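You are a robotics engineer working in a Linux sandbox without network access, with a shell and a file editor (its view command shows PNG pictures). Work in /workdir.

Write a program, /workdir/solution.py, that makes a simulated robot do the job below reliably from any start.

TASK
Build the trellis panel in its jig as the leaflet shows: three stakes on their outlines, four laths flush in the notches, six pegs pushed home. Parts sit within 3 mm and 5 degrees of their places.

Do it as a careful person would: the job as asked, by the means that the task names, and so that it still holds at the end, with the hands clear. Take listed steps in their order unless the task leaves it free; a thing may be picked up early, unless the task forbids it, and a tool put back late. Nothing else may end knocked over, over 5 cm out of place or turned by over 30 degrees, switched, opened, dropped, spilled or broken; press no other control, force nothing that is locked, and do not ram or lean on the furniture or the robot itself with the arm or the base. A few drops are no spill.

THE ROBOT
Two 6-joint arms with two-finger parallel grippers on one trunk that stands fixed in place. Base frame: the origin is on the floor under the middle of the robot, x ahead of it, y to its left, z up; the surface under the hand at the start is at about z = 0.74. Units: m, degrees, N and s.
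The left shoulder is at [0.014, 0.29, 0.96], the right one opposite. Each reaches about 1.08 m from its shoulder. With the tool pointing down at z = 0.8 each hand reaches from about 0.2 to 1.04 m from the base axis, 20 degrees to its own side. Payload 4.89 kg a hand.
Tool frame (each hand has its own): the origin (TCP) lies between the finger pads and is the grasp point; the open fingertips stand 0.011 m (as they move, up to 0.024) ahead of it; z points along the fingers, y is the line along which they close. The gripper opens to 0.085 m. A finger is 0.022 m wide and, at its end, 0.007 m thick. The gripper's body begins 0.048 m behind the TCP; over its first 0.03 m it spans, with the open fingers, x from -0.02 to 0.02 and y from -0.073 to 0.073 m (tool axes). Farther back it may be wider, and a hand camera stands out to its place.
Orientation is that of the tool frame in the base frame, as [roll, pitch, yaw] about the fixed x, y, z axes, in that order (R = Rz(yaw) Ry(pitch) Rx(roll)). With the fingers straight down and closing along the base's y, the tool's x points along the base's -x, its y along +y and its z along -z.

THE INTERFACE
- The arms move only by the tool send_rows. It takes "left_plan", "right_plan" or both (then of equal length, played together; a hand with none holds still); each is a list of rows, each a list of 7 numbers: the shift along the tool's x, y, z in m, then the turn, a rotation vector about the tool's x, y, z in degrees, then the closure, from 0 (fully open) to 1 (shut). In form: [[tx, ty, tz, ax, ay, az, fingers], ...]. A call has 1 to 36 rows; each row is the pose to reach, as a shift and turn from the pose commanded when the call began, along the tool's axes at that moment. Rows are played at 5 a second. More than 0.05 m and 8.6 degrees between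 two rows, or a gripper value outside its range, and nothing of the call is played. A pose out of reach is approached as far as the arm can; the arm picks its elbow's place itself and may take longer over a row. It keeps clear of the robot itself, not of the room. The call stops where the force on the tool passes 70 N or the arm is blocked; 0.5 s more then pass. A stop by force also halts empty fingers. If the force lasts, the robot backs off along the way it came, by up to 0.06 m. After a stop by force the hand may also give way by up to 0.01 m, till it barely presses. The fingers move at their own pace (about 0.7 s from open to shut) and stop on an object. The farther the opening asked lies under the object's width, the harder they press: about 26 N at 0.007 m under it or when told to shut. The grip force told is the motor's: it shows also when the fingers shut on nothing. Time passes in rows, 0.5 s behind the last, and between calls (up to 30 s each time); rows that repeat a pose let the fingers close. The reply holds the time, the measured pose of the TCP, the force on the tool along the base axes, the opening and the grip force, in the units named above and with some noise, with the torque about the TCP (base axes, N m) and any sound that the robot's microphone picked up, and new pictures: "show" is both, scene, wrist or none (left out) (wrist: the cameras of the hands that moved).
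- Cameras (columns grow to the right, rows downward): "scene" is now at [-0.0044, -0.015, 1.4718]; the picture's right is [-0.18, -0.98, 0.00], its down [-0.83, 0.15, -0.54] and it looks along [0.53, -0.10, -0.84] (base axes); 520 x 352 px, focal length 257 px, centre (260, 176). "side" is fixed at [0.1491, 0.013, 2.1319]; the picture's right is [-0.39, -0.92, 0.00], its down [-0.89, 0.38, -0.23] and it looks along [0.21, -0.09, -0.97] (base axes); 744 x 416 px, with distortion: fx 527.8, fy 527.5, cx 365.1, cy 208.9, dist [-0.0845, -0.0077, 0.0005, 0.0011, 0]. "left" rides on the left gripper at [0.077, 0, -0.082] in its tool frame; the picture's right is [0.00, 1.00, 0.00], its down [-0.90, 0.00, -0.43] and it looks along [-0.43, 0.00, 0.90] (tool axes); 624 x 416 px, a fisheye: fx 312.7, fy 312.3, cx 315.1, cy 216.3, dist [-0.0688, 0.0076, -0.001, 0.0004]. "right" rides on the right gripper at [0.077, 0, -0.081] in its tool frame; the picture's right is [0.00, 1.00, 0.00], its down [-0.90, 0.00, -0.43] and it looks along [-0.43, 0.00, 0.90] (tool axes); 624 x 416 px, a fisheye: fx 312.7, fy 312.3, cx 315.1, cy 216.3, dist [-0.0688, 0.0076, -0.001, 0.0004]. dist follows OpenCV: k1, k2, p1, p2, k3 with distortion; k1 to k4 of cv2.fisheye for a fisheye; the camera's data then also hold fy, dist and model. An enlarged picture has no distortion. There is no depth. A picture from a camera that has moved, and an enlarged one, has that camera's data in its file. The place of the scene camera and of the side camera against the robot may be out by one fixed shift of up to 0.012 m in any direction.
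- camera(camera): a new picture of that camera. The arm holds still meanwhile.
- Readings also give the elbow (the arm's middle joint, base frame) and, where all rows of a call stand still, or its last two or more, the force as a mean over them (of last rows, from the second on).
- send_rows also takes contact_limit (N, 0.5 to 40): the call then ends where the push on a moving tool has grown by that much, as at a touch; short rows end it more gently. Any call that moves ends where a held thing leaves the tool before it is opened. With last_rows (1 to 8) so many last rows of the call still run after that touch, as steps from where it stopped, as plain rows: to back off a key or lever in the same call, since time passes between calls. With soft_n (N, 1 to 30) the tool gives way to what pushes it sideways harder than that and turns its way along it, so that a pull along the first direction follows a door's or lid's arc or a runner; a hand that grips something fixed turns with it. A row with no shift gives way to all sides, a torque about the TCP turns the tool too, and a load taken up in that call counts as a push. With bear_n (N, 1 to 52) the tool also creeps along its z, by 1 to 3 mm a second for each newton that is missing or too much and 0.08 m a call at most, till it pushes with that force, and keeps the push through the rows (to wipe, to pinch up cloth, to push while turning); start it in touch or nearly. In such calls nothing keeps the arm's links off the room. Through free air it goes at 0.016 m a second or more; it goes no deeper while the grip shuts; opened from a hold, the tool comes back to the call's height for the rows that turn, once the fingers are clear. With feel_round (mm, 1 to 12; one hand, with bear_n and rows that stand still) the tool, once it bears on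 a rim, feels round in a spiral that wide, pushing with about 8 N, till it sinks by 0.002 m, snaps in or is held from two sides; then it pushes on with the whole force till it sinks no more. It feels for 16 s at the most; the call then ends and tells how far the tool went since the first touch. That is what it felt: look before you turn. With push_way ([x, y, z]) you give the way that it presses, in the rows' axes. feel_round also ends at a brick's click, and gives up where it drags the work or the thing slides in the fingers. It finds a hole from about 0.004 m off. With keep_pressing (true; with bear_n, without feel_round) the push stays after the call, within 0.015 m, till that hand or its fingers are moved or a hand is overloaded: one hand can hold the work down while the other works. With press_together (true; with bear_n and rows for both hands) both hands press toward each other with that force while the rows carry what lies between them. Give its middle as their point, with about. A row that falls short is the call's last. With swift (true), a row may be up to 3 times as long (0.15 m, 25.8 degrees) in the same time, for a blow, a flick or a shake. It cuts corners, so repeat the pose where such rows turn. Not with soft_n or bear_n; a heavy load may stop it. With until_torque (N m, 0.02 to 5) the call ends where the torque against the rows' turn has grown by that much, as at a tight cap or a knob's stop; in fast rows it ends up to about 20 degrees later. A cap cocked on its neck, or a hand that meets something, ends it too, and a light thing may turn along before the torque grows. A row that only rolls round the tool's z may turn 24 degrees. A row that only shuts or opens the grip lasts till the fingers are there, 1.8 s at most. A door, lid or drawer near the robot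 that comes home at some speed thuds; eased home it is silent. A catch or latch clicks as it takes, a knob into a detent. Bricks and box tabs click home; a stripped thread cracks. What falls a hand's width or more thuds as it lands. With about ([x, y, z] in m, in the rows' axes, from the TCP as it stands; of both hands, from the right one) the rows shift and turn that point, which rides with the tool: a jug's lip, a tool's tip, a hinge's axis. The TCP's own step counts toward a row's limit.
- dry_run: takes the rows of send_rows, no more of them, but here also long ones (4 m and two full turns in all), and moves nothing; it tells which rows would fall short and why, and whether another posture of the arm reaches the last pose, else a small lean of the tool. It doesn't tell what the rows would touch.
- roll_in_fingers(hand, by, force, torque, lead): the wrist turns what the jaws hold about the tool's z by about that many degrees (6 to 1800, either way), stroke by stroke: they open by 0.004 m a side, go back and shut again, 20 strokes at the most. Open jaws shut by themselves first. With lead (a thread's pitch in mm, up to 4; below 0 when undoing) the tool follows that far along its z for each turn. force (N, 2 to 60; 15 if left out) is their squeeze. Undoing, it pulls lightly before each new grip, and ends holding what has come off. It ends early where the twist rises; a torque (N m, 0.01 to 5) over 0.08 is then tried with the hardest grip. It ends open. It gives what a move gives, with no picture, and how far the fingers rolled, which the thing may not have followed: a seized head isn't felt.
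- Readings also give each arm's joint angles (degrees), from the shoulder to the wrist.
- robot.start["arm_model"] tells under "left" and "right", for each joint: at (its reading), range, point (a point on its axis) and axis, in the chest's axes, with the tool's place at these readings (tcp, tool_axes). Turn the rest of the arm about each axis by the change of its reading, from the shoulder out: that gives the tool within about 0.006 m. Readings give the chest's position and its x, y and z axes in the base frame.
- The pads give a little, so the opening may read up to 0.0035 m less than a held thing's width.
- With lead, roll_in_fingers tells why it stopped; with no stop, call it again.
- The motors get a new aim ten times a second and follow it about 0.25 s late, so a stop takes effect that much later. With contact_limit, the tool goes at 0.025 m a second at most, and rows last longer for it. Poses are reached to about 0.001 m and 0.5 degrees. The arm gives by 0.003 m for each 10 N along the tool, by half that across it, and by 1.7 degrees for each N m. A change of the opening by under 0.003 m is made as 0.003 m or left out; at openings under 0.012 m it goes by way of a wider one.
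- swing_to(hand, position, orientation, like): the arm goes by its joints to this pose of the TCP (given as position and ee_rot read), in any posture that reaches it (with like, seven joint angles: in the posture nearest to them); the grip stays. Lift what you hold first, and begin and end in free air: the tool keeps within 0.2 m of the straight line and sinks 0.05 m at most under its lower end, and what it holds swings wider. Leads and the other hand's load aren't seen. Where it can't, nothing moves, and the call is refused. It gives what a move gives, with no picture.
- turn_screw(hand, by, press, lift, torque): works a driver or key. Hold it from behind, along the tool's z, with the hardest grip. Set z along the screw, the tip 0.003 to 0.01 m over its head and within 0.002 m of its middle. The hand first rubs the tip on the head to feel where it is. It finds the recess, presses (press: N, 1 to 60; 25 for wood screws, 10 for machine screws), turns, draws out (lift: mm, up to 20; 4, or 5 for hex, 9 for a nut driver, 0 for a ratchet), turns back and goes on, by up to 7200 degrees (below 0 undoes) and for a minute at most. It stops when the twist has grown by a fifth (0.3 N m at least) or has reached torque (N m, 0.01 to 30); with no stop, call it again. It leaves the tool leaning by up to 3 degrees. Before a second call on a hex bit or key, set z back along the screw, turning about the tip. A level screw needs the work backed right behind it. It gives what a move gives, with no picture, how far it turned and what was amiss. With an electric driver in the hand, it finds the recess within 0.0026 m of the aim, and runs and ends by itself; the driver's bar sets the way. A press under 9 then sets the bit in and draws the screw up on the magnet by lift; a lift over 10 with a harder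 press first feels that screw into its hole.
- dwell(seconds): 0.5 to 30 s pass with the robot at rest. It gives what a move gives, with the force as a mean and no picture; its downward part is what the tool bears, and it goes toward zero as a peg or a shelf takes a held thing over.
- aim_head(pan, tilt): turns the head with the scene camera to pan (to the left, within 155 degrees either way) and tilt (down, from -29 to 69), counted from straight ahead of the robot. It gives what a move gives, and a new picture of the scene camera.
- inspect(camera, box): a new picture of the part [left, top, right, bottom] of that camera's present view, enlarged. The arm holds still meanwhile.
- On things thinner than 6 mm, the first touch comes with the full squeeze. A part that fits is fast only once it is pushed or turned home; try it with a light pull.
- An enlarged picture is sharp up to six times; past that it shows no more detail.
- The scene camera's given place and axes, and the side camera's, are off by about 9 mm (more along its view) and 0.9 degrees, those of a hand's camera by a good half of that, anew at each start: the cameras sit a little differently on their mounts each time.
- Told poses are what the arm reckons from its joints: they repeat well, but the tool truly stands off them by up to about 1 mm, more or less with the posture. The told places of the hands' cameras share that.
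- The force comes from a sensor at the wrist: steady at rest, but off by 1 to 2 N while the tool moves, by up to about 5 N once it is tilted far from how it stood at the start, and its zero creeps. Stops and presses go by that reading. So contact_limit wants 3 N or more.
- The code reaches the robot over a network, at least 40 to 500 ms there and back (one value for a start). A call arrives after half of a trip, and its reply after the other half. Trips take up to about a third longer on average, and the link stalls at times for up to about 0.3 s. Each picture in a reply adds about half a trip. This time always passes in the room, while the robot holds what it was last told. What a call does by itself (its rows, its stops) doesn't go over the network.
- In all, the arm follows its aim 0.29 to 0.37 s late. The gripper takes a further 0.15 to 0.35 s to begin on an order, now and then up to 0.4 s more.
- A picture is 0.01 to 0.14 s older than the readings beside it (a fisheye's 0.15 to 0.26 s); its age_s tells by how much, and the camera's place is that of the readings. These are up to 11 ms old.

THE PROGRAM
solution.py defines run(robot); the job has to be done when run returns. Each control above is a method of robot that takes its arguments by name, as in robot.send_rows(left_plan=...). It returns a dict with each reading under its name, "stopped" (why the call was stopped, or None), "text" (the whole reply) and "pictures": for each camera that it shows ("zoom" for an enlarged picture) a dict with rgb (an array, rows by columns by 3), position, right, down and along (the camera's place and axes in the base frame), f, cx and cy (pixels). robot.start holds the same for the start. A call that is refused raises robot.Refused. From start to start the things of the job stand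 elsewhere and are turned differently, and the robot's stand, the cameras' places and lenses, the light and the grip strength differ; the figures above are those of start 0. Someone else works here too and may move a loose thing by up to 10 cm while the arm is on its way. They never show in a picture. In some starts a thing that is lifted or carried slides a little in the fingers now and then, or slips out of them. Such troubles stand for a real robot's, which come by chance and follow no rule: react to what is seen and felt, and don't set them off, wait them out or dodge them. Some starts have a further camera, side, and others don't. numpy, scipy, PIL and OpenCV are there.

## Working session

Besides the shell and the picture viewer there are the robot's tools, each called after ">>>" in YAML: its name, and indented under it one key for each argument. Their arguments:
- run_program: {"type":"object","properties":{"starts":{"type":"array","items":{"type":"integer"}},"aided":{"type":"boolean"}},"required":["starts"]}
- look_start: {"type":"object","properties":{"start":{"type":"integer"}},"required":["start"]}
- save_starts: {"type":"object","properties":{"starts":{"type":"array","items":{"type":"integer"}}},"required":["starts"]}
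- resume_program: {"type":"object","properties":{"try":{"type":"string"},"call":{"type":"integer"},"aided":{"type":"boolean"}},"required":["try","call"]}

Start 0 reads:
clock: 0.0
left_position: [0.6425, 0.0715, 0.9963]
left_ee_rot: [180.0, -0.1, -180.0]
left_ft_force: [0.0, 0.0, 0.0]
left_wrist_torque: [0.0, 0.0, 0.0]
left_width: 0.0853
left_grasp_force: 0.0
left_joint angles: [19.5, 26.2, 0.0, 79.0, 105.1, 90.0, 19.5]
left_elbow: [0.235, 0.351, 1.341]
right_position: [0.4593, -0.3927, 1.0903]
right_ee_rot: [-179.9, 0.1, -180.0]
right_ft_force: [0.0, 0.0, 0.0]
right_wrist_torque: [0.0, 0.0, 0.0]
right_width: 0.0853
right_grasp_force: 0.0
right_joint angles: [-15.7, -15.5, 0.0, 111.0, 95.6, 90.0, -15.7]
right_elbow: [-0.0481, -0.3831, 1.3691]
chest position: [0.0001, -0.0, 0.9601]
chest axes: [[1.0, 0.0004, 0.0], [-0.0004, 1.0, 0.0], [0.0, 0.0, 1.0]]
head pan, tilt: [-10.4, 57.3]
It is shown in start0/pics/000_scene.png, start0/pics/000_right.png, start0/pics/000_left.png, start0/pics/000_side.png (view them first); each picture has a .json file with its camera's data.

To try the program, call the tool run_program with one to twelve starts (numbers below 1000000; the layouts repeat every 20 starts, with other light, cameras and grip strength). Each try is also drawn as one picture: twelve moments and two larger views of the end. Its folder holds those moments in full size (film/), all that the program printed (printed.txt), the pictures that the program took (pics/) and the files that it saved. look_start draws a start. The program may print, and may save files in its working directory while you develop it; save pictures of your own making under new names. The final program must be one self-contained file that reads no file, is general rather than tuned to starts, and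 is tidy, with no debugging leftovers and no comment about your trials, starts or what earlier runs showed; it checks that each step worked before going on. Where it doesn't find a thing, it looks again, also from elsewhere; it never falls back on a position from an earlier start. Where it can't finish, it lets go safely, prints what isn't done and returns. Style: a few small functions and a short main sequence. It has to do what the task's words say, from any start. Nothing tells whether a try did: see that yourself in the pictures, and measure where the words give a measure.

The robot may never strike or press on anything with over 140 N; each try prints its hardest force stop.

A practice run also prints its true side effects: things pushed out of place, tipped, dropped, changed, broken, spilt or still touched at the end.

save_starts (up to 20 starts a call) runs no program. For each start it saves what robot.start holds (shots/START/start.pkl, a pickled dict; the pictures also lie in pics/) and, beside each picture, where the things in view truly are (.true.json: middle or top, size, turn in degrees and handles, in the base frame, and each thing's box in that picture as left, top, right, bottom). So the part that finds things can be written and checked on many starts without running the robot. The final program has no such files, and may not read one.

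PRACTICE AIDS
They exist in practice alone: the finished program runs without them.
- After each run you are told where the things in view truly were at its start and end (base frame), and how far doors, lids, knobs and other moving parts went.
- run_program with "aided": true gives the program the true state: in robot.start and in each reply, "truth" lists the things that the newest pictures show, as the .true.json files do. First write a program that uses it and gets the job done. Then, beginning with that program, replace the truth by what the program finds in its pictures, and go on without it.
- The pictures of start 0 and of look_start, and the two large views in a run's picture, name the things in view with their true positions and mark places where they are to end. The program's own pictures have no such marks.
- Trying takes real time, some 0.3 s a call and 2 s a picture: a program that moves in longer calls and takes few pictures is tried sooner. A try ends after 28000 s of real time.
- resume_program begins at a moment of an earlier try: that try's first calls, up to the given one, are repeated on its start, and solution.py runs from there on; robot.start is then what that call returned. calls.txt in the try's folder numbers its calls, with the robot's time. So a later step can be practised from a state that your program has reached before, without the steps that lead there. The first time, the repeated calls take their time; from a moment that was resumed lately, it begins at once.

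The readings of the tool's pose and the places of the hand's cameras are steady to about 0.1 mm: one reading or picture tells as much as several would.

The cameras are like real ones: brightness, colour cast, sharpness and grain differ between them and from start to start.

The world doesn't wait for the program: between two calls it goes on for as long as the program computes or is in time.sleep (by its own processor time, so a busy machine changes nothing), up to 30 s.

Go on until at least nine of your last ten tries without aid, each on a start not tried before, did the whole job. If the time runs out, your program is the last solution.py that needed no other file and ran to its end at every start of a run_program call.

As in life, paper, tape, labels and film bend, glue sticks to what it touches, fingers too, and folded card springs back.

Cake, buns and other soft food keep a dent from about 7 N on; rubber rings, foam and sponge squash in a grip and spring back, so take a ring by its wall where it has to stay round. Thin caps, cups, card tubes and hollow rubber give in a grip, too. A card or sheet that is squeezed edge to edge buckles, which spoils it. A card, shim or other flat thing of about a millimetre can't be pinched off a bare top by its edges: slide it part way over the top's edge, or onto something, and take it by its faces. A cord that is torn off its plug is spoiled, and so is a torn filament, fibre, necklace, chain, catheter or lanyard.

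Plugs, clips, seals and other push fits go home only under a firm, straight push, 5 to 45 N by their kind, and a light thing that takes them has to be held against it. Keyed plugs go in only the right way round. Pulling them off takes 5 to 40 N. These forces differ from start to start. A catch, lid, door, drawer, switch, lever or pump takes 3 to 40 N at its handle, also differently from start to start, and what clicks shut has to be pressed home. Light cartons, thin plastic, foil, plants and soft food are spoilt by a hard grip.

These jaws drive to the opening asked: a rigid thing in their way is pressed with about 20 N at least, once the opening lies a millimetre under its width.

```bash
cd /workdir; ls -laR . | head -60; cat start0/pics/*.json | head -150; nproc; free -g; python3 -V
```

```text
.:
total 16
drwxr-xr-x  4 agent agent 4096 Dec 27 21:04 .
drwxr-xr-x 22 root  root  4096 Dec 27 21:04 ..
drwxr-xr-x  2 agent agent 4096 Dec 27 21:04 pics
drwxr-xr-x  3 agent agent 4096 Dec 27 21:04 start0

./pics:
total 8
drwxr-xr-x 2 agent agent 4096 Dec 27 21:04 .
drwxr-xr-x 4 agent agent 4096 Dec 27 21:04 ..

./start0:
total 12
drwxr-xr-x 3 agent agent 4096 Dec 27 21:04 .
drwxr-xr-x 4 agent agent 4096 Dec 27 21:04 ..
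drwxr-xr-x 2 agent agent 4096 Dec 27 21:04 pics

./start0/pics:
total 1540
drwxr-xr-x 2 agent agent   4096 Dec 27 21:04 .
drwxr-xr-x 3 agent agent   4096 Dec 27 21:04 ..
-rw-r--r-- 1 agent agent    271 Jan  1  1970 000_left.json
-rw-r--r-- 1 agent agent 436800 Jan  1  1970 000_left.png
-rw-r--r-- 1 agent agent    270 Jan  1  1970 000_right.json
-rw-r--r-- 1 agent agent 370530 Jan  1  1970 000_right.png
-rw-r--r-- 1 agent agent    199 Jan  1  1970 000_scene.json
-rw-r--r-- 1 agent agent 287447 Jan  1  1970 000_scene.png
-rw-r--r-- 1 agent agent    277 Jan  1  1970 000_side.json
-rw-r--r-- 1 agent agent 446514 Jan  1  1970 000_side.png
{"position": [0.5662, 0.0713, 1.0782], "right": [-0.0022, 1.0, 0.0015], "down": [0.9025, 0.0014, 0.4306], "along": [0.4306, 0.0023, -0.9025], "f": 312.7, "cx": 315.1, "cy": 216.3, "fy": 312.3, "dist": [-0.0688, 0.0076, -0.001, 0.0004], "model": "fisheye", "age_s": 0.184}{"position": [0.3823, -0.392, 1.1721], "right": [-0.0012, 1.0, 0.0001], "down": [0.9007, 0.001, 0.4346], "along": [0.4346, 0.0006, -0.9007], "f": 312.7, "cx": 315.1, "cy": 216.3, "fy": 312.3, "dist": [-0.0688, 0.0076, -0.001, 0.0004], "model": "fisheye", "age_s": 0.234}{"position": [-0.0044, -0.015, 1.4718], "right": [-0.1808, -0.9835, 0.0], "down": [-0.828, 0.1522, -0.5397], "along": [0.5308, -0.0976, -0.8418], "f": 257.2, "cx": 260.0, "cy": 176.0, "age_s": 0.034}{"position": [0.1491, 0.013, 2.1319], "right": [-0.3935, -0.9193, 0.0], "down": [-0.8942, 0.3827, -0.2323], "along": [0.2136, -0.0914, -0.9726], "f": 527.8, "cx": 365.1, "cy": 208.9, "fy": 527.5, "dist": [-0.0845, -0.0077, 0.0005, 0.0011, 0], "model": "radial", "age_s": 0.045}2
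               total        used        free      shared  buff/cache   available
Mem:               3           0           3           0           0           3
Swap:              0           0           0
Python 3.13.15
```

View /workdir/start0/pics/000_scene.png

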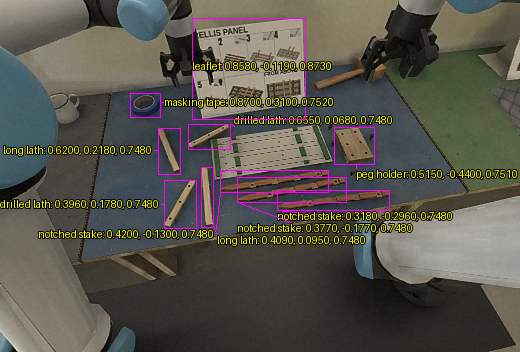

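View /workdir/start0/pics/000_right.png

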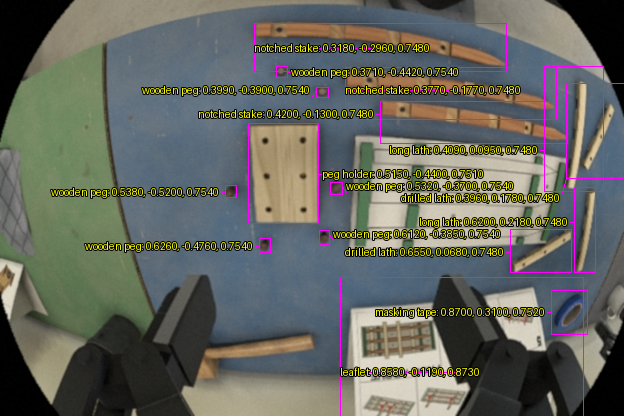

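View /workdir/start0/pics/000_left.png

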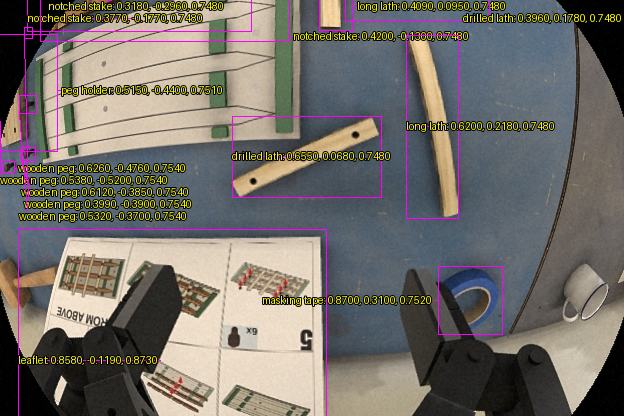

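View /workdir/start0/pics/000_side.png

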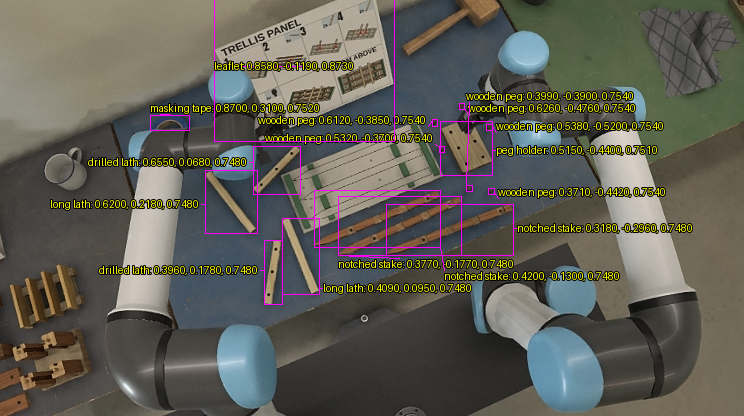

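>>> save_starts:
  starts: [0,1,2,3,4,5,6,7,8,9,10,11,12,13,14,15,16,17,18,19]

```text
shots/0: start.pkl, pics/000_scene.true.json, pics/000_right.true.json, pics/000_left.true.json, pics/000_side.true.json
shots/1: start.pkl, pics/000_scene.true.json, pics/000_right.true.json, pics/000_left.true.json, pics/000_side.true.json
shots/2: start.pkl, pics/000_scene.true.json, pics/000_right.true.json, pics/000_left.true.json, pics/000_side.true.json
shots/3: start.pkl, pics/000_scene.true.json, pics/000_right.true.json, pics/000_left.true.json, pics/000_side.true.json
shots/4: start.pkl, pics/000_scene.true.json, pics/000_right.true.json, pics/000_left.true.json, pics/000_side.true.json
shots/5: start.pkl, pics/000_scene.true.json, pics/000_right.true.json, pics/000_left.true.json, pics/000_side.true.json
shots/6: start.pkl, pics/000_scene.true.json, pics/000_right.true.json, pics/000_left.true.json, pics/000_side.true.json
shots/7: start.pkl, pics/000_scene.true.json, pics/000_right.true.json, pics/000_left.true.json, pics/000_side.true.json
shots/8: start.pkl, pics/000_scene.true.json, pics/000_right.true.json, pics/000_left.true.json, pics/000_side.true.json
shots/9: start.pkl, pics/000_scene.true.json, pics/000_right.true.json, pics/000_left.true.json, pics/000_side.true.json
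shots/10: start.pkl, pics/000_scene.true.json, pics/000_right.true.json, pics/000_left.true.json, pics/000_side.true.json
shots/11: start.pkl, pics/000_scene.true.json, pics/000_right.true.json, pics/000_left.true.json, pics/000_side.true.json
shots/12: start.pkl, pics/000_scene.true.json, pics/000_right.true.json, pics/000_left.true.json, pics/000_side.true.json
shots/13: start.pkl, pics/000_scene.true.json, pics/000_right.true.json, pics/000_left.true.json, pics/000_side.true.json
shots/14: start.pkl, pics/000_scene.true.json, pics/000_right.true.json, pics/000_left.true.json, pics/000_side.true.json
shots/15: start.pkl, pics/000_scene.true.json, pics/000_right.true.json, pics/000_left.true.json, pics/000_side.true.json
shots/16: start.pkl, pics/000_scene.true.json, pics/000_right.true.json, pics/000_left.true.json, pics/000_side.true.json
shots/17: start.pkl, pics/000_scene.true.json, pics/000_right.true.json, pics/000_left.true.json, pics/000_side.true.json
shots/18: start.pkl, pics/000_scene.true.json, pics/000_right.true.json, pics/000_left.true.json, pics/000_side.true.json
shots/19: start.pkl, pics/000_scene.true.json, pics/000_right.true.json, pics/000_left.true.json, pics/000_side.true.json
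```

```bash
cd /workdir; ls -R shots/0; cat shots/0/pics/000_side.true.json; echo; cat shots/0/pics/000_right.true.json; python3 -c "
import pickle
d=pickle.load(open('shots/0/start.pkl','rb'))
for k,v in d.items():
    if k=='pictures':
        for c,p in v.items(): print(c,{a:(b if a!='rgb' else b.shape) for a,b in p.items()})
    else: print(k,':',v)
"; python3 -c "import cv2,scipy,numpy;print(cv2.__version__,scipy.__version__,numpy.__version__)"; pip list 2>/dev/null
```

```text
shots/0:
pics
start.pkl

shots/0/pics:
000_left.json
000_left.png
000_left.true.json
000_right.json
000_right.png
000_right.true.json
000_scene.json
000_scene.png
000_scene.true.json
000_side.json
000_side.png
000_side.true.json
{"time_s": 0.0, "things": [{"name": "notched stake", "centre": [0.318, -0.296, 0.748], "size": [0.36, 0.02, 0.016], "yaw": -93.0, "tilt": 0, "foot_top_z": [0.74, 0.756], "box": [386, 204, 513, 255]}, {"name": "notched stake", "centre": [0.377, -0.177, 0.748], "size": [0.36, 0.02, 0.016], "yaw": -88.0, "tilt": 0, "foot_top_z": [0.74, 0.756], "box": [338, 196, 461, 255]}, {"name": "notched stake", "centre": [0.42, -0.13, 0.748], "size": [0.36, 0.02, 0.016], "yaw": -90.0, "tilt": 0, "foot_top_z": [0.74, 0.756], "box": [314, 190, 440, 247]}, {"name": "drilled lath", "centre": [0.655, 0.068, 0.748], "size": [0.166, 0.02, 0.016], "yaw": 115.0, "tilt": 0, "foot_top_z": [0.74, 0.756], "box": [253, 146, 300, 194]}, {"name": "long lath", "centre": [0.409, 0.095, 0.748], "size": [0.21, 0.02, 0.016], "yaw": 0.0, "tilt": 0, "foot_top_z": [0.74, 0.756], "box": [282, 218, 319, 294]}, {"name": "long lath", "centre": [0.62, 0.218, 0.748], "size": [0.21, 0.02, 0.016], "yaw": -163.0, "tilt": 0, "foot_top_z": [0.74, 0.756], "box": [205, 170, 257, 233]}, {"name": "drilled lath", "centre":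 [0.396, 0.178, 0.748], "size": [0.166, 0.02, 0.016], "yaw": -30.0, "tilt": 0, "foot_top_z": [0.74, 0.756], "box": [264, 240, 282, 304]}, {"name": "wooden peg", "centre": [0.538, -0.52, 0.754], "size": [0.014, 0.014, 0.028], "yaw": 171.0, "tilt": 0, "foot_top_z": [0.74, 0.768], "box": [486, 124, 492, 130]}, {"name": "wooden peg", "centre": [0.626, -0.476, 0.754], "size": [0.014, 0.014, 0.028], "yaw": 158.0, "tilt": 0, "foot_top_z": [0.74, 0.768], "box": [459, 103, 464, 109]}, {"name": "wooden peg", "centre": [0.612, -0.385, 0.754], "size": [0.014, 0.014, 0.028], "yaw": 80.0, "tilt": 0, "foot_top_z": [0.74, 0.768], "box": [432, 119, 437, 126]}, {"name": "wooden peg", "centre": [0.371, -0.442, 0.754], "size": [0.014, 0.014, 0.028], "yaw": 69.0, "tilt": 0, "foot_top_z": [0.74, 0.768], "box": [488, 188, 494, 194]}, {"name": "wooden peg", "centre": [0.399, -0.39, 0.754], "size": [0.014, 0.014, 0.028], "yaw": 31.0, "tilt": 0, "foot_top_z": [0.74, 0.768], "box": [466, 185, 472, 191]}, {"name": "wooden peg", "centre": [0.532, -0.37, 0.754], "size": [0.014, 0.014, 0.028], "yaw": -31.0, "tilt": 0, "foot_top_z": [0.74, 0.768], "box": [439, 146, 444, 152]}, {"name": "leaflet", "centre": [0.858, -0.119, 0.873], "size": [0.42, 0.193, 0.265], "yaw": -88.0, "tilt": 0, "foot_top_z": [0.74, 1.005], "box": [214, -14, 394, 141]}, {"name": "peg holder", "centre": [0.515, -0.44, 0.751], "size": [0.09, 0.14, 0.022], "yaw": -90.0, "tilt": 0, "foot_top_z": [0.74, 0.762], "box": [440, 121, 492, 175]}, {"name": "masking tape", "centre": [0.87, 0.31, 0.752], "size": [0.112, 0.112, 0.025], "yaw": -90.0, "tilt": 0, "foot_top_z": [0.74, 0.765], "box": [150, 115, 189, 130]}]}
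{"time_s": 0.0, "things": [{"name": "notched stake", "centre": [0.318, -0.296, 0.748], "size": [0.36, 0.02, 0.016], "yaw": -93.0, "tilt": 0, "foot_top_z": [0.74, 0.756], "box": [254, 23, 506, 71]}, {"name": "notched stake", "centre": [0.377, -0.177, 0.748], "size": [0.36, 0.02, 0.016], "yaw": -88.0, "tilt": 0, "foot_top_z": [0.74, 0.756], "box": [345, 67, 556, 119]}, {"name": "notched stake", "centre": [0.42, -0.13, 0.748], "size": [0.36, 0.02, 0.016], "yaw": -90.0, "tilt": 0, "foot_top_z": [0.74, 0.756], "box": [380, 101, 567, 143]}, {"name": "drilled lath", "centre": [0.655, 0.068, 0.748], "size": [0.166, 0.02, 0.016], "yaw": 115.0, "tilt": 0, "foot_top_z": [0.74, 0.756], "box": [510, 229, 571, 272]}, {"name": "long lath", "centre": [0.409, 0.095, 0.748], "size": [0.21, 0.02, 0.016], "yaw": 0.0, "tilt": 0, "foot_top_z": [0.74, 0.756], "box": [544, 66, 603, 191]}, {"name": "long lath", "centre": [0.62, 0.218, 0.748], "size": [0.21, 0.02, 0.016], "yaw": -163.0, "tilt": 0, "foot_top_z": [0.74, 0.756], "box": [574, 187, 595, 272]}, {"name": "drilled lath", "centre": [0.396, 0.178, 0.748], "size": [0.166, 0.02, 0.016], "yaw": -30.0, "tilt": 0, "foot_top_z": [0.74, 0.756], "box": [566, 83, 624, 178]}, {"name": "wooden peg", "centre": [0.538, -0.52, 0.754], "size": [0.014, 0.014, 0.028], "yaw": 171.0, "tilt": 0, "foot_top_z": [0.74, 0.768], "box": [225, 185, 236, 197]}, {"name": "wooden peg", "centre": [0.626, -0.476, 0.754], "size": [0.014, 0.014, 0.028], "yaw": 158.0, "tilt": 0, "foot_top_z": [0.74, 0.768], "box": [259, 238, 270, 252]}, {"name": "wooden peg", "centre": [0.612, -0.385, 0.754], "size": [0.014, 0.014, 0.028], "yaw": 80.0, "tilt": 0, "foot_top_z": [0.74, 0.768], "box": [319, 230, 329, 244]}, {"name": "wooden peg", "centre": [0.371, -0.442, 0.754], "size": [0.014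, 0.014, 0.028], "yaw": 69.0, "tilt": 0, "foot_top_z": [0.74, 0.768], "box": [276, 66, 287, 77]}, {"name": "wooden peg", "centre": [0.399, -0.39, 0.754], "size": [0.014, 0.014, 0.028], "yaw": 31.0, "tilt": 0, "foot_top_z": [0.74, 0.768], "box": [316, 87, 328, 97]}, {"name": "wooden peg", "centre": [0.532, -0.37, 0.754], "size": [0.014, 0.014, 0.028], "yaw": -31.0, "tilt": 0, "foot_top_z": [0.74, 0.768], "box": [330, 182, 342, 194]}, {"name": "leaflet", "centre": [0.858, -0.119, 0.873], "size": [0.42, 0.193, 0.265], "yaw": -88.0, "tilt": 0, "foot_top_z": [0.74, 1.005], "box": [340, 277, 583, 466]}, {"name": "peg holder", "centre": [0.515, -0.44, 0.751], "size": [0.09, 0.14, 0.022], "yaw": -90.0, "tilt": 0, "foot_top_z": [0.74, 0.762], "box": [248, 123, 318, 223]}, {"name": "masking tape", "centre": [0.87, 0.31, 0.752], "size": [0.112, 0.112, 0.025], "yaw": -90.0, "tilt": 0, "foot_top_z": [0.74, 0.765], "box": [551, 290, 587, 334]}]}stopped : None
text : clock: 0.0
left_position: [0.6425, 0.0715, 0.9963]
left_ee_rot: [180.0, -0.1, -180.0]
left_ft_force: [0.0, 0.0, 0.0]
left_wrist_torque: [0.0, 0.0, 0.0]
left_width: 0.0853
left_grasp_force: 0.0
left_joint angles: [19.5, 26.2, 0.0, 79.0, 105.1, 90.0, 19.5]
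left_elbow: [0.235, 0.351, 1.341]
right_position: [0.4593, -0.3927, 1.0903]
right_ee_rot: [-179.9, 0.1, -180.0]
right_ft_force: [0.0, 0.0, 0.0]
right_wrist_torque: [0.0, 0.0, 0.0]
right_width: 0.0853
right_grasp_force: 0.0
right_joint angles: [-15.7, -15.5, 0.0, 111.0, 95.6, 90.0, -15.7]
right_elbow: [-0.0481, -0.3831, 1.3691]
chest position: [0.0001, -0.0, 0.9601]
chest axes: [[1.0, 0.0004, 0.0], [-0.0004, 1.0, 0.0], [0.0, 0.0, 1.0]]
head pan, tilt: [-10.4, 57.3]
clock : 0.0
left_position : [0.6425, 0.0715, 0.9963]
left_ee_rot : [180.0, -0.1, -180.0]
left_ft_force : [0.0, 0.0, 0.0]
left_wrist_torque : [0.0, 0.0, 0.0]
left_width : 0.0853
left_grasp_force : 0.0
left_joint angles : [19.5, 26.2, 0.0, 79.0, 105.1, 90.0, 19.5]
left_elbow : [0.235, 0.351, 1.341]
right_position : [0.4593, -0.3927, 1.0903]
right_ee_rot : [-179.9, 0.1, -180.0]
right_ft_force : [0.0, 0.0, 0.0]
right_wrist_torque : [0.0, 0.0, 0.0]
right_width : 0.0853
right_grasp_force : 0.0
right_joint angles : [-15.7, -15.5, 0.0, 111.0, 95.6, 90.0, -15.7]
right_elbow : [-0.0481, -0.3831, 1.3691]
chest position : [0.0001, -0.0, 0.9601]
chest axes : [[1.0, 0.0004, 0.0], [-0.0004, 1.0, 0.0], [0.0, 0.0, 1.0]]
head pan, tilt : [-10.4, 57.3]
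scene {'position': array([-0.0044, -0.015 ,  1.4718]), 'right': array([-0.1808, -0.9835,  0.    ]), 'down': array([-0.828 ,  0.1522, -0.5397]), 'along': array([ 0.5308, -0.0976, -0.8418]), 'f': 257.2, 'cx': 260.0, 'cy': 176.0, 'age_s': 0.034, 'rgb': (352, 520, 3)}
right {'position': array([ 0.3823, -0.392 ,  1.1721]), 'right': array([-1.2e-03,  1.0e+00,  1.0e-04]), 'down': array([0.9007, 0.001 , 0.4346]), 'along': array([ 4.346e-01,  6.000e-04, -9.007e-01]), 'f': 312.7, 'cx': 315.1, 'cy': 216.3, 'fy': 312.3, 'dist': array([-0.0688,  0.0076, -0.001 ,  0.0004]), 'model': 'fisheye', 'age_s': 0.234, 'rgb': (416, 624, 3)}
left {'position': array([0.5662, 0.0713, 1.0782]), 'right': array([-0.0022,  1.    ,  0.0015]), 'down': array([0.9025, 0.0014, 0.4306]), 'along': array([ 0.4306,  0.0023, -0.9025]), 'f': 312.7, 'cx': 315.1, 'cy': 216.3, 'fy': 312.3, 'dist': array([-0.0688,  0.0076, -0.001 ,  0.0004]), 'model': 'fisheye', 'age_s': 0.184, 'rgb': (416, 624, 3)}
side {'position': array([0.1491, 0.013 , 2.1319]), 'right': array([-0.3935, -0.9193,  0.    ]), 'down': array([-0.8942,  0.3827, -0.2323]), 'along': array([ 0.2136, -0.0914, -0.9726]), 'f': 527.8, 'cx': 365.1, 'cy': 208.9, 'fy': 527.5, 'dist': array([-0.0845, -0.0077,  0.0005,  0.0011,  0.    ]), 'model': 'radial', 'age_s': 0.045, 'rgb': (416, 744, 3)}
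arm_model : {'left': {'at': [19.52, 26.22, 0.0, 78.97, 105.09, 89.96, 19.54], 'range': [[-170.0, 170.0], [-95.0, 112.0], [0.0, 0.0], [2.0, 164.0], [-66.0, 273.0], [-170.0, 170.0], [-175.0, 175.0]], 'point': [[0.06, 0.42, 0.0], [0.0139, 0.2899, 0.0], [0.0139, 0.2899, 0.0], [0.2347, 0.3507, 0.3813], [0.5912, 0.2243, 0.2786], [0.5488, 0.1046, 0.2786], [0.6429, 0.0712, 0.1784]], 'axis': [[0.0, 0.0, -1.0], [0.3341, 0.9426, 0.0], [0.0, 0.0, 0.0], [0.3341, 0.9426, 0.0], [-0.3341, -0.9426, 0.0], [0.9425, -0.3341, -0.0017], [0.0018, 0.0, 1.0]], 'slides': [False, False, False, False, False, False, False], 'tcp': [0.6426, 0.0712, 0.0363], 'tool_axes': [[-1.0, -0.0004, 0.0018], [-0.0004, 1.0, 0.0], [-0.0018, 0.0, -1.0]]}, 'right': {'at': [-15.67, -15.55, 0.0, 111.03, 95.65, 90.03, -15.66], 'range': [[-170.0, 170.0], [-95.0, 112.0], [0.0, 0.0], [2.0, 164.0], [-66.0, 273.0], [-170.0, 170.0], [-175.0, 175.0]], 'point': [[0.06, -0.42, 0.0], [0.0973, -0.2871, 0.0], [0.0973, -0.2871, 0.0], [-0.0478, -0.3825, 0.4095], [0.3279, -0.4879, 0.372], [0.3622, -0.3656, 0.372], [0.4588, -0.3927, 0.2722]], 'axis': [[0.0, 0.0, 1.0], [0.2701, 0.9628, 0.0], [0.0, 0.0, 0.0], [0.2701, 0.9628, 0.0], [-0.2701, -0.9628, 0.0], [-0.9628, 0.2701, -0.0028], [0.0025, -0.0013, -1.0]], 'slides': [False, False, False, False, False, False, False], 'tcp': [0.4591, -0.3929, 0.1302], 'tool_axes': [[-1.0, 0.0002, -0.0025], [0.0002, 1.0, -0.0013], [0.0025, -0.0013, -1.0]]}}
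4.12.0 1.16.1 2.3.5
```

```bash
cd /workdir; mkdir -p w; python3 -c "
import pickle,numpy as np,cv2
ims=[]
for s in range(20):
    d=pickle.load(open(f'shots/{s}/start.pkl','rb'))
    print(s,list(d['pictures']),d['left_position'],d['right_position'],d['head pan, tilt'],d['chest position'],d['pictures']['scene']['f'],d['pictures']['left']['f'],d['pictures']['left']['rgb'].shape,d['pictures']['scene']['rgb'].shape)
    ims.append(cv2.putText(d['pictures']['scene']['rgb'][:,:,::-1].copy(),str(s),(5,25),0,1,(0,255,255),2))
for k in range(4):
    a=ims[k*6:k*6+6]
    while len(a)<6:a.append(a[0]*0)
    cv2.imwrite(f'w/sc{k}.png',np.vstack([np.hstack(a[:3]),np.hstack(a[3:])]))
"
```

```text
0 ['scene', 'right', 'left', 'side'] [0.6425, 0.0715, 0.9963] [0.4593, -0.3927, 1.0903] [-10.4, 57.3] [0.0001, -0.0, 0.9601] 257.2 312.7 (416, 624, 3) (352, 520, 3)
1 ['scene', 'right', 'left', 'side'] [0.6755, 0.3599, 1.0386] [0.5935, -0.2093, 1.0386] [5.4, 49.7] [-0.0, -0.0001, 0.9598] 212.1 312.7 (416, 624, 3) (352, 520, 3)
2 ['scene', 'right', 'left', 'side'] [0.6536, 0.3144, 1.0417] [0.5385, -0.1552, 1.0828] [2.5, 53.3] [-0.0, -0.0001, 0.9599] 251.5 312.7 (416, 624, 3) (352, 520, 3)
3 ['scene', 'right', 'left', 'side'] [0.5289, 0.4158, 1.0819] [0.6405, -0.0885, 1.0004] [8.7, 51.2] [-0.0001, 0.0, 0.96] 228.6 312.7 (416, 624, 3) (352, 520, 3)
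4 ['scene', 'right', 'left', 'side'] [0.5458, 0.1271, 1.0589] [0.6493, -0.3554, 1.0253] [-2.7, 49.1] [0.0001, -0.0, 0.96] 203.6 312.7 (416, 624, 3) (352, 520, 3)
5 ['scene', 'right', 'left', 'side'] [0.5569, 0.0595, 1.0756] [0.5303, -0.4258, 1.0777] [-5.9, 50.4] [0.0001, 0.0001, 0.96] 236.3 312.7 (416, 624, 3) (352, 520, 3)
6 ['scene', 'right', 'left', 'side'] [0.5034, 0.2464, 1.083] [0.677, -0.2162, 1.0027] [2.3, 50.7] [0.0001, 0.0, 0.9599] 231.5 312.7 (416, 624, 3) (352, 520, 3)
7 ['scene', 'right', 'left', 'side'] [0.6812, 0.2063, 1.012] [0.5868, -0.2935, 1.0293] [-0.3, 51.9] [0.0001, -0.0001, 0.9599] 245.1 312.7 (416, 624, 3) (352, 520, 3)
8 ['scene', 'right', 'left', 'side'] [0.5117, 0.2286, 1.0424] [0.5271, -0.1914, 1.0292] [3.0, 51.0] [0.0001, 0.0001, 0.9601] 264.2 312.7 (416, 624, 3) (352, 520, 3)
9 ['scene', 'right', 'left', 'side'] [0.7063, 0.2925, 1.0207] [0.6376, -0.2023, 1.0738] [3.3, 55.4] [0.0002, -0.0, 0.9601] 267.2 312.7 (416, 624, 3) (352, 520, 3)
10 ['scene', 'right', 'left', 'side'] [0.6193, 0.2604, 1.0736] [0.6428, -0.2529, 1.0735] [5.0, 54.4] [-0.0001, 0.0001, 0.96] 201.2 312.7 (416, 624, 3) (352, 520, 3)
11 ['scene', 'right', 'left', 'side'] [0.5217, 0.3498, 1.0764] [0.577, -0.2159, 1.0036] [4.4, 57.9] [0.0, -0.0002, 0.96] 196.7 312.7 (416, 624, 3) (352, 520, 3)
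12 ['scene', 'right', 'left', 'side'] [0.6315, 0.3136, 1.0304] [0.7105, -0.3367, 0.9815] [7.7, 56.7] [0.0001, 0.0001, 0.9598] 239.2 312.7 (416, 624, 3) (352, 520, 3)
13 ['scene', 'right', 'left', 'side'] [0.6834, 0.3623, 1.0782] [0.6155, -0.132, 1.0598] [5.8, 49.9] [0.0001, 0.0001, 0.96] 204.8 312.7 (416, 624, 3) (352, 520, 3)
14 ['scene', 'right', 'left', 'side'] [0.6749, 0.3891, 1.0891] [0.5763, -0.2393, 1.0677] [7.5, 52.0] [-0.0, -0.0, 0.96] 219.1 312.7 (416, 624, 3) (352, 520, 3)
15 ['scene', 'right', 'left', 'side'] [0.6003, 0.1107, 1.0296] [0.5665, -0.3723, 0.9913] [0.7, 53.5] [-0.0, 0.0001, 0.96] 234.4 312.7 (416, 624, 3) (352, 520, 3)
16 ['scene', 'right', 'left', 'side'] [0.5381, 0.1596, 1.0469] [0.5646, -0.2422, 1.0115] [-1.9, 48.1] [-0.0001, -0.0001, 0.9599] 243.0 312.7 (416, 624, 3) (352, 520, 3)
17 ['scene', 'right', 'left', 'side'] [0.5384, 0.1549, 1.0121] [0.6444, -0.3309, 1.0412] [2.3, 54.6] [0.0001, 0.0002, 0.9601] 260.8 312.7 (416, 624, 3) (352, 520, 3)
18 ['scene', 'right', 'left', 'side'] [0.6749, 0.2163, 1.0032] [0.5952, -0.4069, 0.994] [-4.8, 47.6] [-0.0, 0.0001, 0.9599] 267.2 312.7 (416, 624, 3) (352, 520, 3)
19 ['scene', 'right', 'left', 'side'] [0.5331, 0.3041, 1.0845] [0.5363, -0.1633, 1.0705] [15.8, 58.6] [0.0001, -0.0, 0.9599] 260.3 312.7 (416, 624, 3) (352, 520, 3)
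```

View /workdir/w/sc0.png

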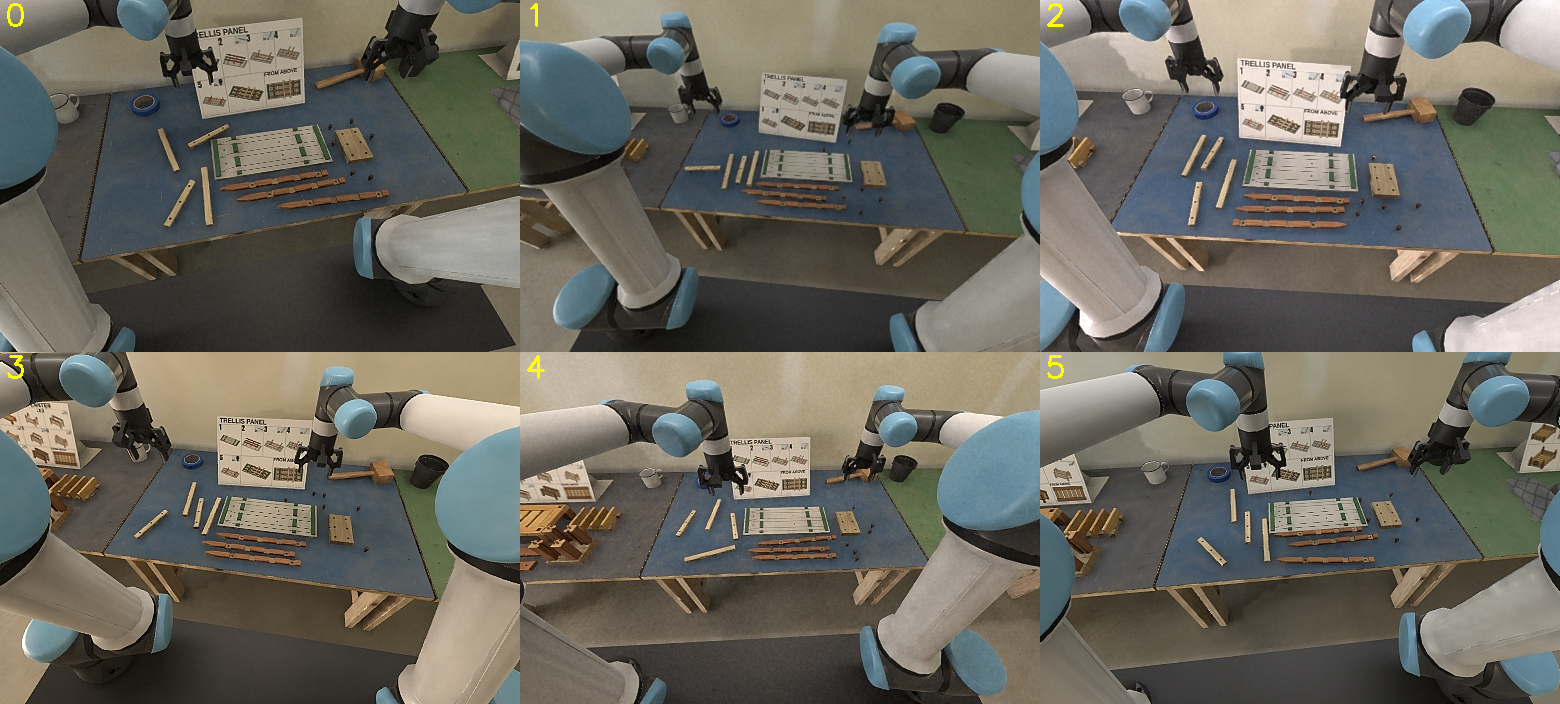

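View /workdir/w/sc1.png

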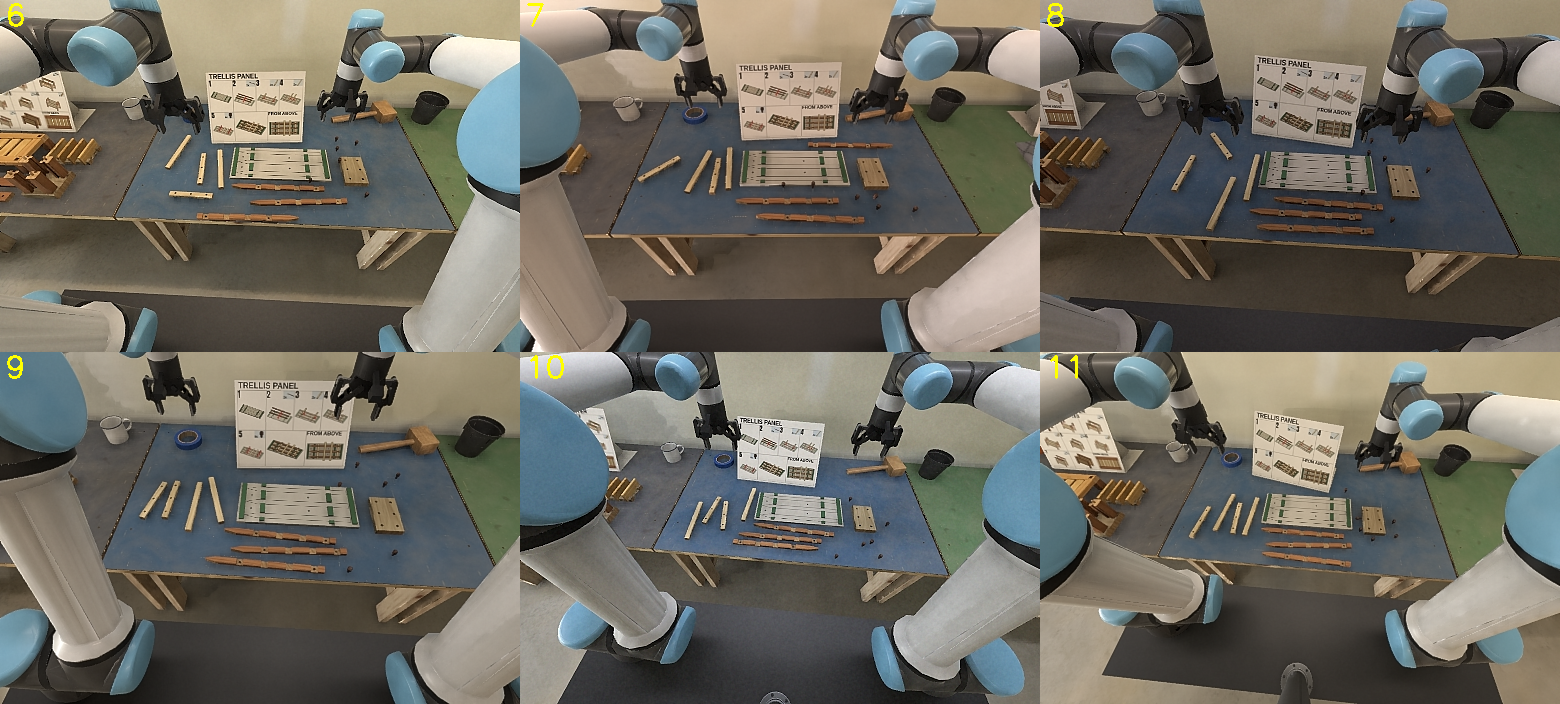

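View /workdir/w/sc2.png

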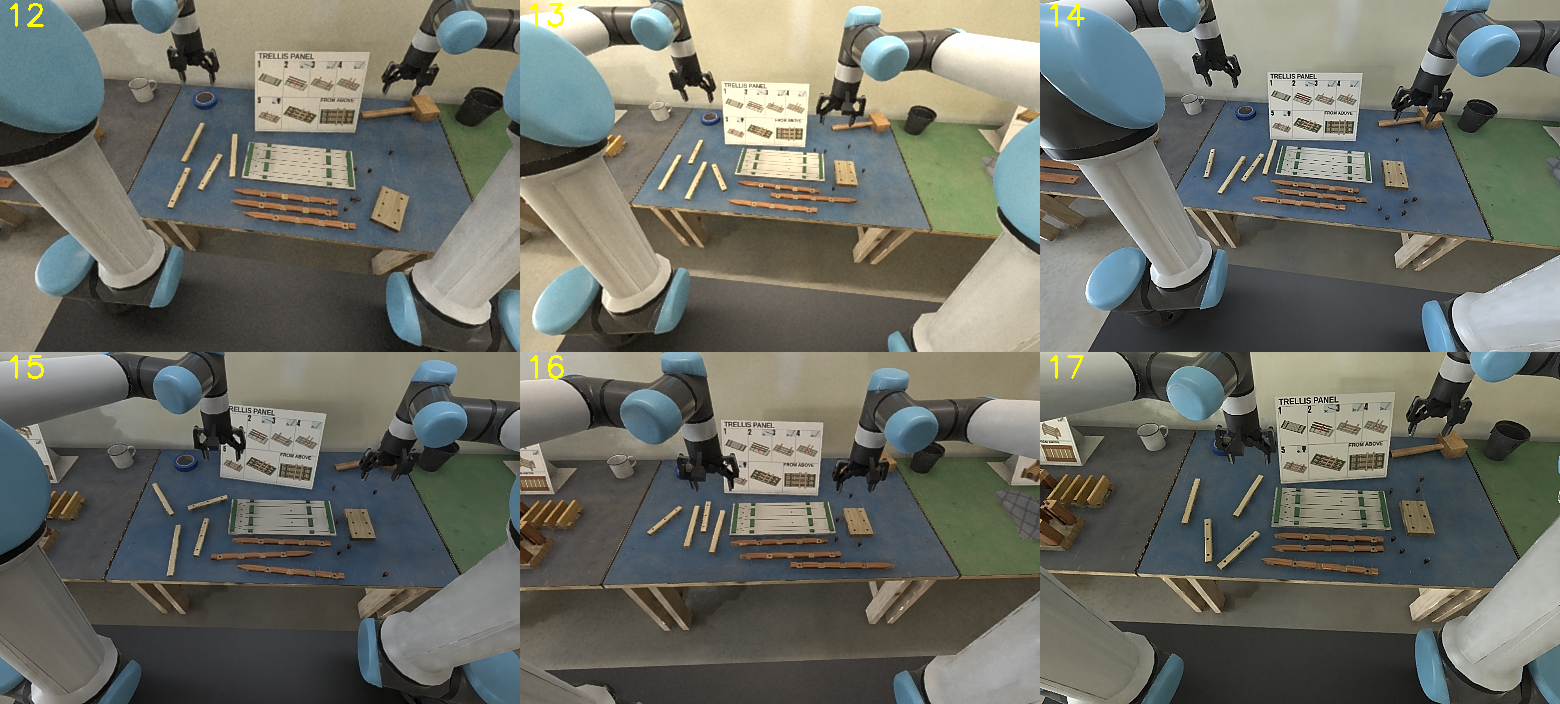

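```bash
cd /workdir; cat > w/truth.py <<'E'
import json,glob
def truth(s):
    T={}
    for f in glob.glob(f'/workdir/shots/{s}/pics/*.true.json'):
        for t in json.load(open(f))['things']:
            T[(t['name'],tuple(t['centre']))]=t
    return sorted(T.values(),key=lambda t:(t['name'],t['centre']))
if __name__=='__main__':
  for s in range(20):
    print('--',s)
    T=truth(s)
    for n in sorted({t['name'] for t in T}):
        if n in('masking tape',):continue
        print('  ',n[:9],' '.join('(%d,%d,%d%s)'%(t['centre'][0]*1000,t['centre'][1]*1000,t['yaw'],'' if t['tilt']==0 else ' tilt%s'%t['tilt']) for t in T if t['name']==n),{(tuple(t['size']),tuple(t['foot_top_z'])) for t in T if t['name']==n} if s<3 else {t['foot_top_z'][0] for t in T if t['name']==n})
E
python3 w/truth.py
```

```text
-- 0
   drilled l (396,178,-30) (655,68,115) {((0.166, 0.02, 0.016), (0.74, 0.756))}
   leaflet (858,-119,-88) {((0.42, 0.193, 0.265), (0.74, 1.005))}
   long lath (409,95,0) (620,218,-163) {((0.21, 0.02, 0.016), (0.74, 0.756))}
   notched s (318,-296,-93) (377,-177,-88) (420,-130,-90) {((0.36, 0.02, 0.016), (0.74, 0.756))}
   peg holde (515,-440,-90) {((0.09, 0.14, 0.022), (0.74, 0.762))}
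   wooden pe (371,-442,69) (399,-390,31) (532,-370,-31) (538,-520,171) (612,-385,80) (626,-476,158) {((0.014, 0.014, 0.028), (0.74, 0.768))}
-- 1
   drilled l (638,445,-83) (646,261,0) {((0.166, 0.02, 0.016), (0.74, 0.756))}
   long lath (632,322,5) (663,207,-1) {((0.21, 0.02, 0.016), (0.74, 0.756))}
   notched s (476,-24,-90) (519,55,-91) (570,-2,-89) {((0.36, 0.02, 0.016), (0.74, 0.756))}
   peg holde (665,-340,-90) {((0.09, 0.14, 0.022), (0.74, 0.762))}
   wooden pe (454,-258,140) (517,-196,116) (524,-345,81) (571,-280,89) (804,-127,89) (874,-259,88) {((0.014, 0.014, 0.028), (0.74, 0.768))}
-- 2
   drilled l (433,358,-172) (662,359,169) {((0.166, 0.02, 0.016), (0.74, 0.756))}
   leaflet (841,59,-94) {((0.42, 0.193, 0.265), (0.74, 1.005))}
   long lath (522,272,-2) (647,427,176) {((0.21, 0.02, 0.016), (0.74, 0.756))}
   notched s (373,36,92) (426,38,-87) (470,20,-90) {((0.36, 0.02, 0.016), (0.74, 0.756))}
   peg holde (565,-290,-90) {((0.09, 0.14, 0.022), (0.74, 0.762))}
   wooden pe (374,-310,-132) (418,-184,109) (449,-275,-129) (460,-391,82) (466,-204,138) (670,-268,-91) {((0.014, 0.014, 0.028), (0.74, 0.768))}
-- 3
   drilled l (527,535,-22) (618,361,10) {0.74}
   leaflet (929,126,-86) {0.74}
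   long lath (610,300,178) (697,428,7) {0.74}
   notched s (428,96,-89) (467,120,-90) (517,78,-89) {0.74}
   peg holde (615,-240,-90) {0.74}
   wooden pe (526,-330,1) (730,-175,72) (744,-327,-100) (744,-6,119) (804,-180,-104) (810,-132,-95) {0.74}
-- 4
   drilled l (668,161,-169) (695,393,166) {0.74}
   long lath (513,247,-74) (751,271,-8) {0.74}
   notched s (482,-111,-90) (520,-90,-90) (569,-134,-86) {0.74}
   peg holde (665,-390,-90) {0.74}
   wooden pe (457,-376,-165) (491,-377,-134) (533,-353,16) (603,-482,-75) (638,-507,138) (772,-454,-115) {0.74}
-- 5
   drilled l (545,283,41) (653,152,3) {0.74}
   long lath (583,79,3) (789,221,6) {0.74}
   notched s (464,-140,-95) (549,-187,-88) (599,-134,-90) {0.74}
   peg holde (665,-440,-90) {0.74}
   wooden pe (522,-433,11) (620,-562,148) (636,-354,-164) (761,-351,49) (782,-504,102) (832,-132,43) {0.74}
-- 6
   drilled l (521,300,89) (656,287,6) {0.74}
   leaflet (925,71,-87) {0.74}
   long lath (660,209,10) (754,411,-12) {0.74}
   notched s (433,76,91) (505,-107,-86) (570,-30,-90) {0.74}
   peg holde (665,-340,-90) {0.74}
   wooden pe (544,-364,97) (605,-159,-58) (712,-291,-160 tilt3) (791,-294,-130) (832,-387,-108) (855,-302,-65) {0.74, 0.746}
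-- 7
   drilled l (605,210,180) (637,428,-46) {0.74}
   leaflet (916,-75,-86) {0.74}
   long lath (628,276,-13) (645,164,5) {0.74}
   notched s (421,-132,-93) (490,-58,-90) (773,-338,89) {0.74}
   peg holde (615,-390,-90) {0.74}
   wooden pe (451,-498,-158) (460,-372,-92) (501,-307,-90) (504,-374,121) (556,-46,136) (557,-156,15 tilt23) {0.74, 0.738}
-- 8
   drilled l (609,443,175) (758,345,-141) {0.74}
   long lath (492,274,-8) (607,194,-1) {0.74}
   notched s (411,-36,-89) (463,-3,-90) (509,-76,-92) {0.74}
   peg holde (615,-340,-90) {0.74}
   wooden pe (455,-278,12) (556,-195,-154) (674,-444,-157) (723,-293,-115) (749,-237,35) (820,-255,-115) {0.74}
-- 9
   drilled l (587,414,-13) (593,354,-2) {0.74}
   leaflet (878,-65,-87) {0.74}
   long lath (570,268,0) (603,197,18) {0.74}
   notched s (357,14,-93) (409,-59,-88) (463,-30,-94) {0.74}
   peg holde (565,-390,-90) {0.74}
   wooden pe (351,-238,19) (416,-385,-42) (693,-248,-177) (707,-416,-87) (755,-474,54) (805,-329,-44) {0.74}
-- 10
   drilled l (571,306,9) (598,373,-10) {0.74}
   leaflet (918,86,-93) {0.74}
   long lath (531,436,2) (654,205,-5) {0.74}
   notched s (433,52,90) (473,39,-90) (522,-17,-93) {0.74}
   peg holde (615,-340,-90) {0.74}
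   wooden pe (401,-198,-137) (418,-378,89) (470,-317,-39) (486,-355,-43) (591,-443,119) (732,-292,-176) {0.74}
-- 11
   drilled l (445,489,171) (479,332,2) {0.74}
   leaflet (814,96,-103) {0.74}
   long lath (497,267,-4) (509,395,-8) {0.74}
   notched s (305,2,-93) (368,-5,-86) (426,26,-91) {0.74}
   peg holde (515,-290,-90) {0.74}
   wooden pe (415,-277,168) (439,-378,95) (460,-228,-85) (514,-380,179) (527,-228,-176 tilt90) (687,-172,81) {0.74, 0.738}
-- 12
   drilled l (393,379,175) (474,286,-12) {0.74}
   leaflet (824,-50,-85) {0.74}
   long lath (563,215,8) (610,391,-5) {0.74}
   notched s (320,-50,-90) (360,3,-90) (403,2,-90) {0.74}
   wooden ma (880,-450,-78) {0.74}
   wooden pe (376,-203,105) (419,-228,-27) (425,-245,-10 tilt90) (546,-301,-84) (547,-249,93) (644,-392,-16) {0.74, 0.737}
-- 13
   drilled l (589,333,-147) (739,495,1) {0.74}
   leaflet (924,161,-88) {0.74}
   long lath (563,426,178) (597,564,-180) {0.74}
   notched s (461,74,-91) (516,-94,91) (560,61,-92) {0.74}
   peg holde (665,-240,-90) {0.74}
   wooden pe (567,-179,-86) (687,-326,-162) (792,67,44) (800,-155,166) (807,-103,90) (848,-279,-169) {0.74}
-- 14
   drilled l (588,319,-16) (590,519,-169) {0.74}
   long lath (540,397,169) (659,257,-1) {0.74}
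   notched s (431,97,-90) (475,14,-91) (518,44,-91) {0.74}
   peg holde (615,-290,-90) {0.74}
   wooden pe (404,-236,-133) (429,-298,148) (438,-212,177) (481,-314,-64) (495,-349,-115) (835,-332,-164) {0.74}
-- 15
   drilled l (494,211,-4) (665,214,-66) {0.74}
   leaflet (891,-39,-100) {0.74}
   long lath (438,299,-175) (681,408,-145) {0.74}
   notched s (360,-112,-94) (421,-17,94) (479,-86,-91) {0.74}
   peg holde (565,-390,-90) {0.74}
   wooden pe (353,-428,30) (434,-288,47) (459,-329,149) (573,-307,149) (738,-496,-147) (759,-323,97) {0.74}
-- 16
   drilled l (695,427,149) (712,269,2) {0.74}
   long lath (635,212,-4) (665,315,0) {0.74}
   notched s (466,-240,88) (513,-62,-90) (575,-24,-89) {0.74}
   peg holde (665,-340,-90) {0.74}
   wooden pe (553,-321,-42) (579,-238,-113) (677,-262,-115) (820,-349,69) (856,-307,-101) (907,-313,-67) {0.74}
-- 17
   drilled l (411,208,-37) (442,316,15) {0.74}
   leaflet (838,-96,-82) {0.74}
   long lath (608,417,3) (643,212,-18) {0.74}
   notched s (364,-48,-94) (429,-75,-88) (470,-80,-90) {0.74}
   peg holde (565,-390,-90) {0.74}
   wooden pe (394,-384,-95) (426,-312,-98) (471,-293,154) (685,-319,-137) (695,-422,-3) (756,-451,173) {0.74}
-- 18
   drilled l (658,155,3) (744,352,148) {0.74}
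   leaflet (1008,-32,-106) {0.74}
   long lath (690,221,5) (735,102,-7) {0.74}
   notched s (506,-170,-90) (561,-131,-89) (609,-123,-93) {0.74}
   peg holde (715,-440,-90) {0.74}
   wooden pe (522,-443,-169) (550,-353,-96) (597,-425,168) (610,-389,95) (756,-350,168) (853,-390,58) {0.74}
-- 19
   drilled l (411,319,-11) (481,492,-59) {0.74}
   leaflet (777,-5,-89) {0.74}
   long lath (477,375,2) (519,242,0) {0.74}
   notched s (307,49,-92) (372,70,-89) (420,20,-90) {0.74}
   peg holde (515,-290,-90) {0.74}
   wooden pe (314,-178,-148) (373,-244,131) (455,-197,-6) (564,-215,124) (634,-226,1) (646,-43,-121) {0.74}
```

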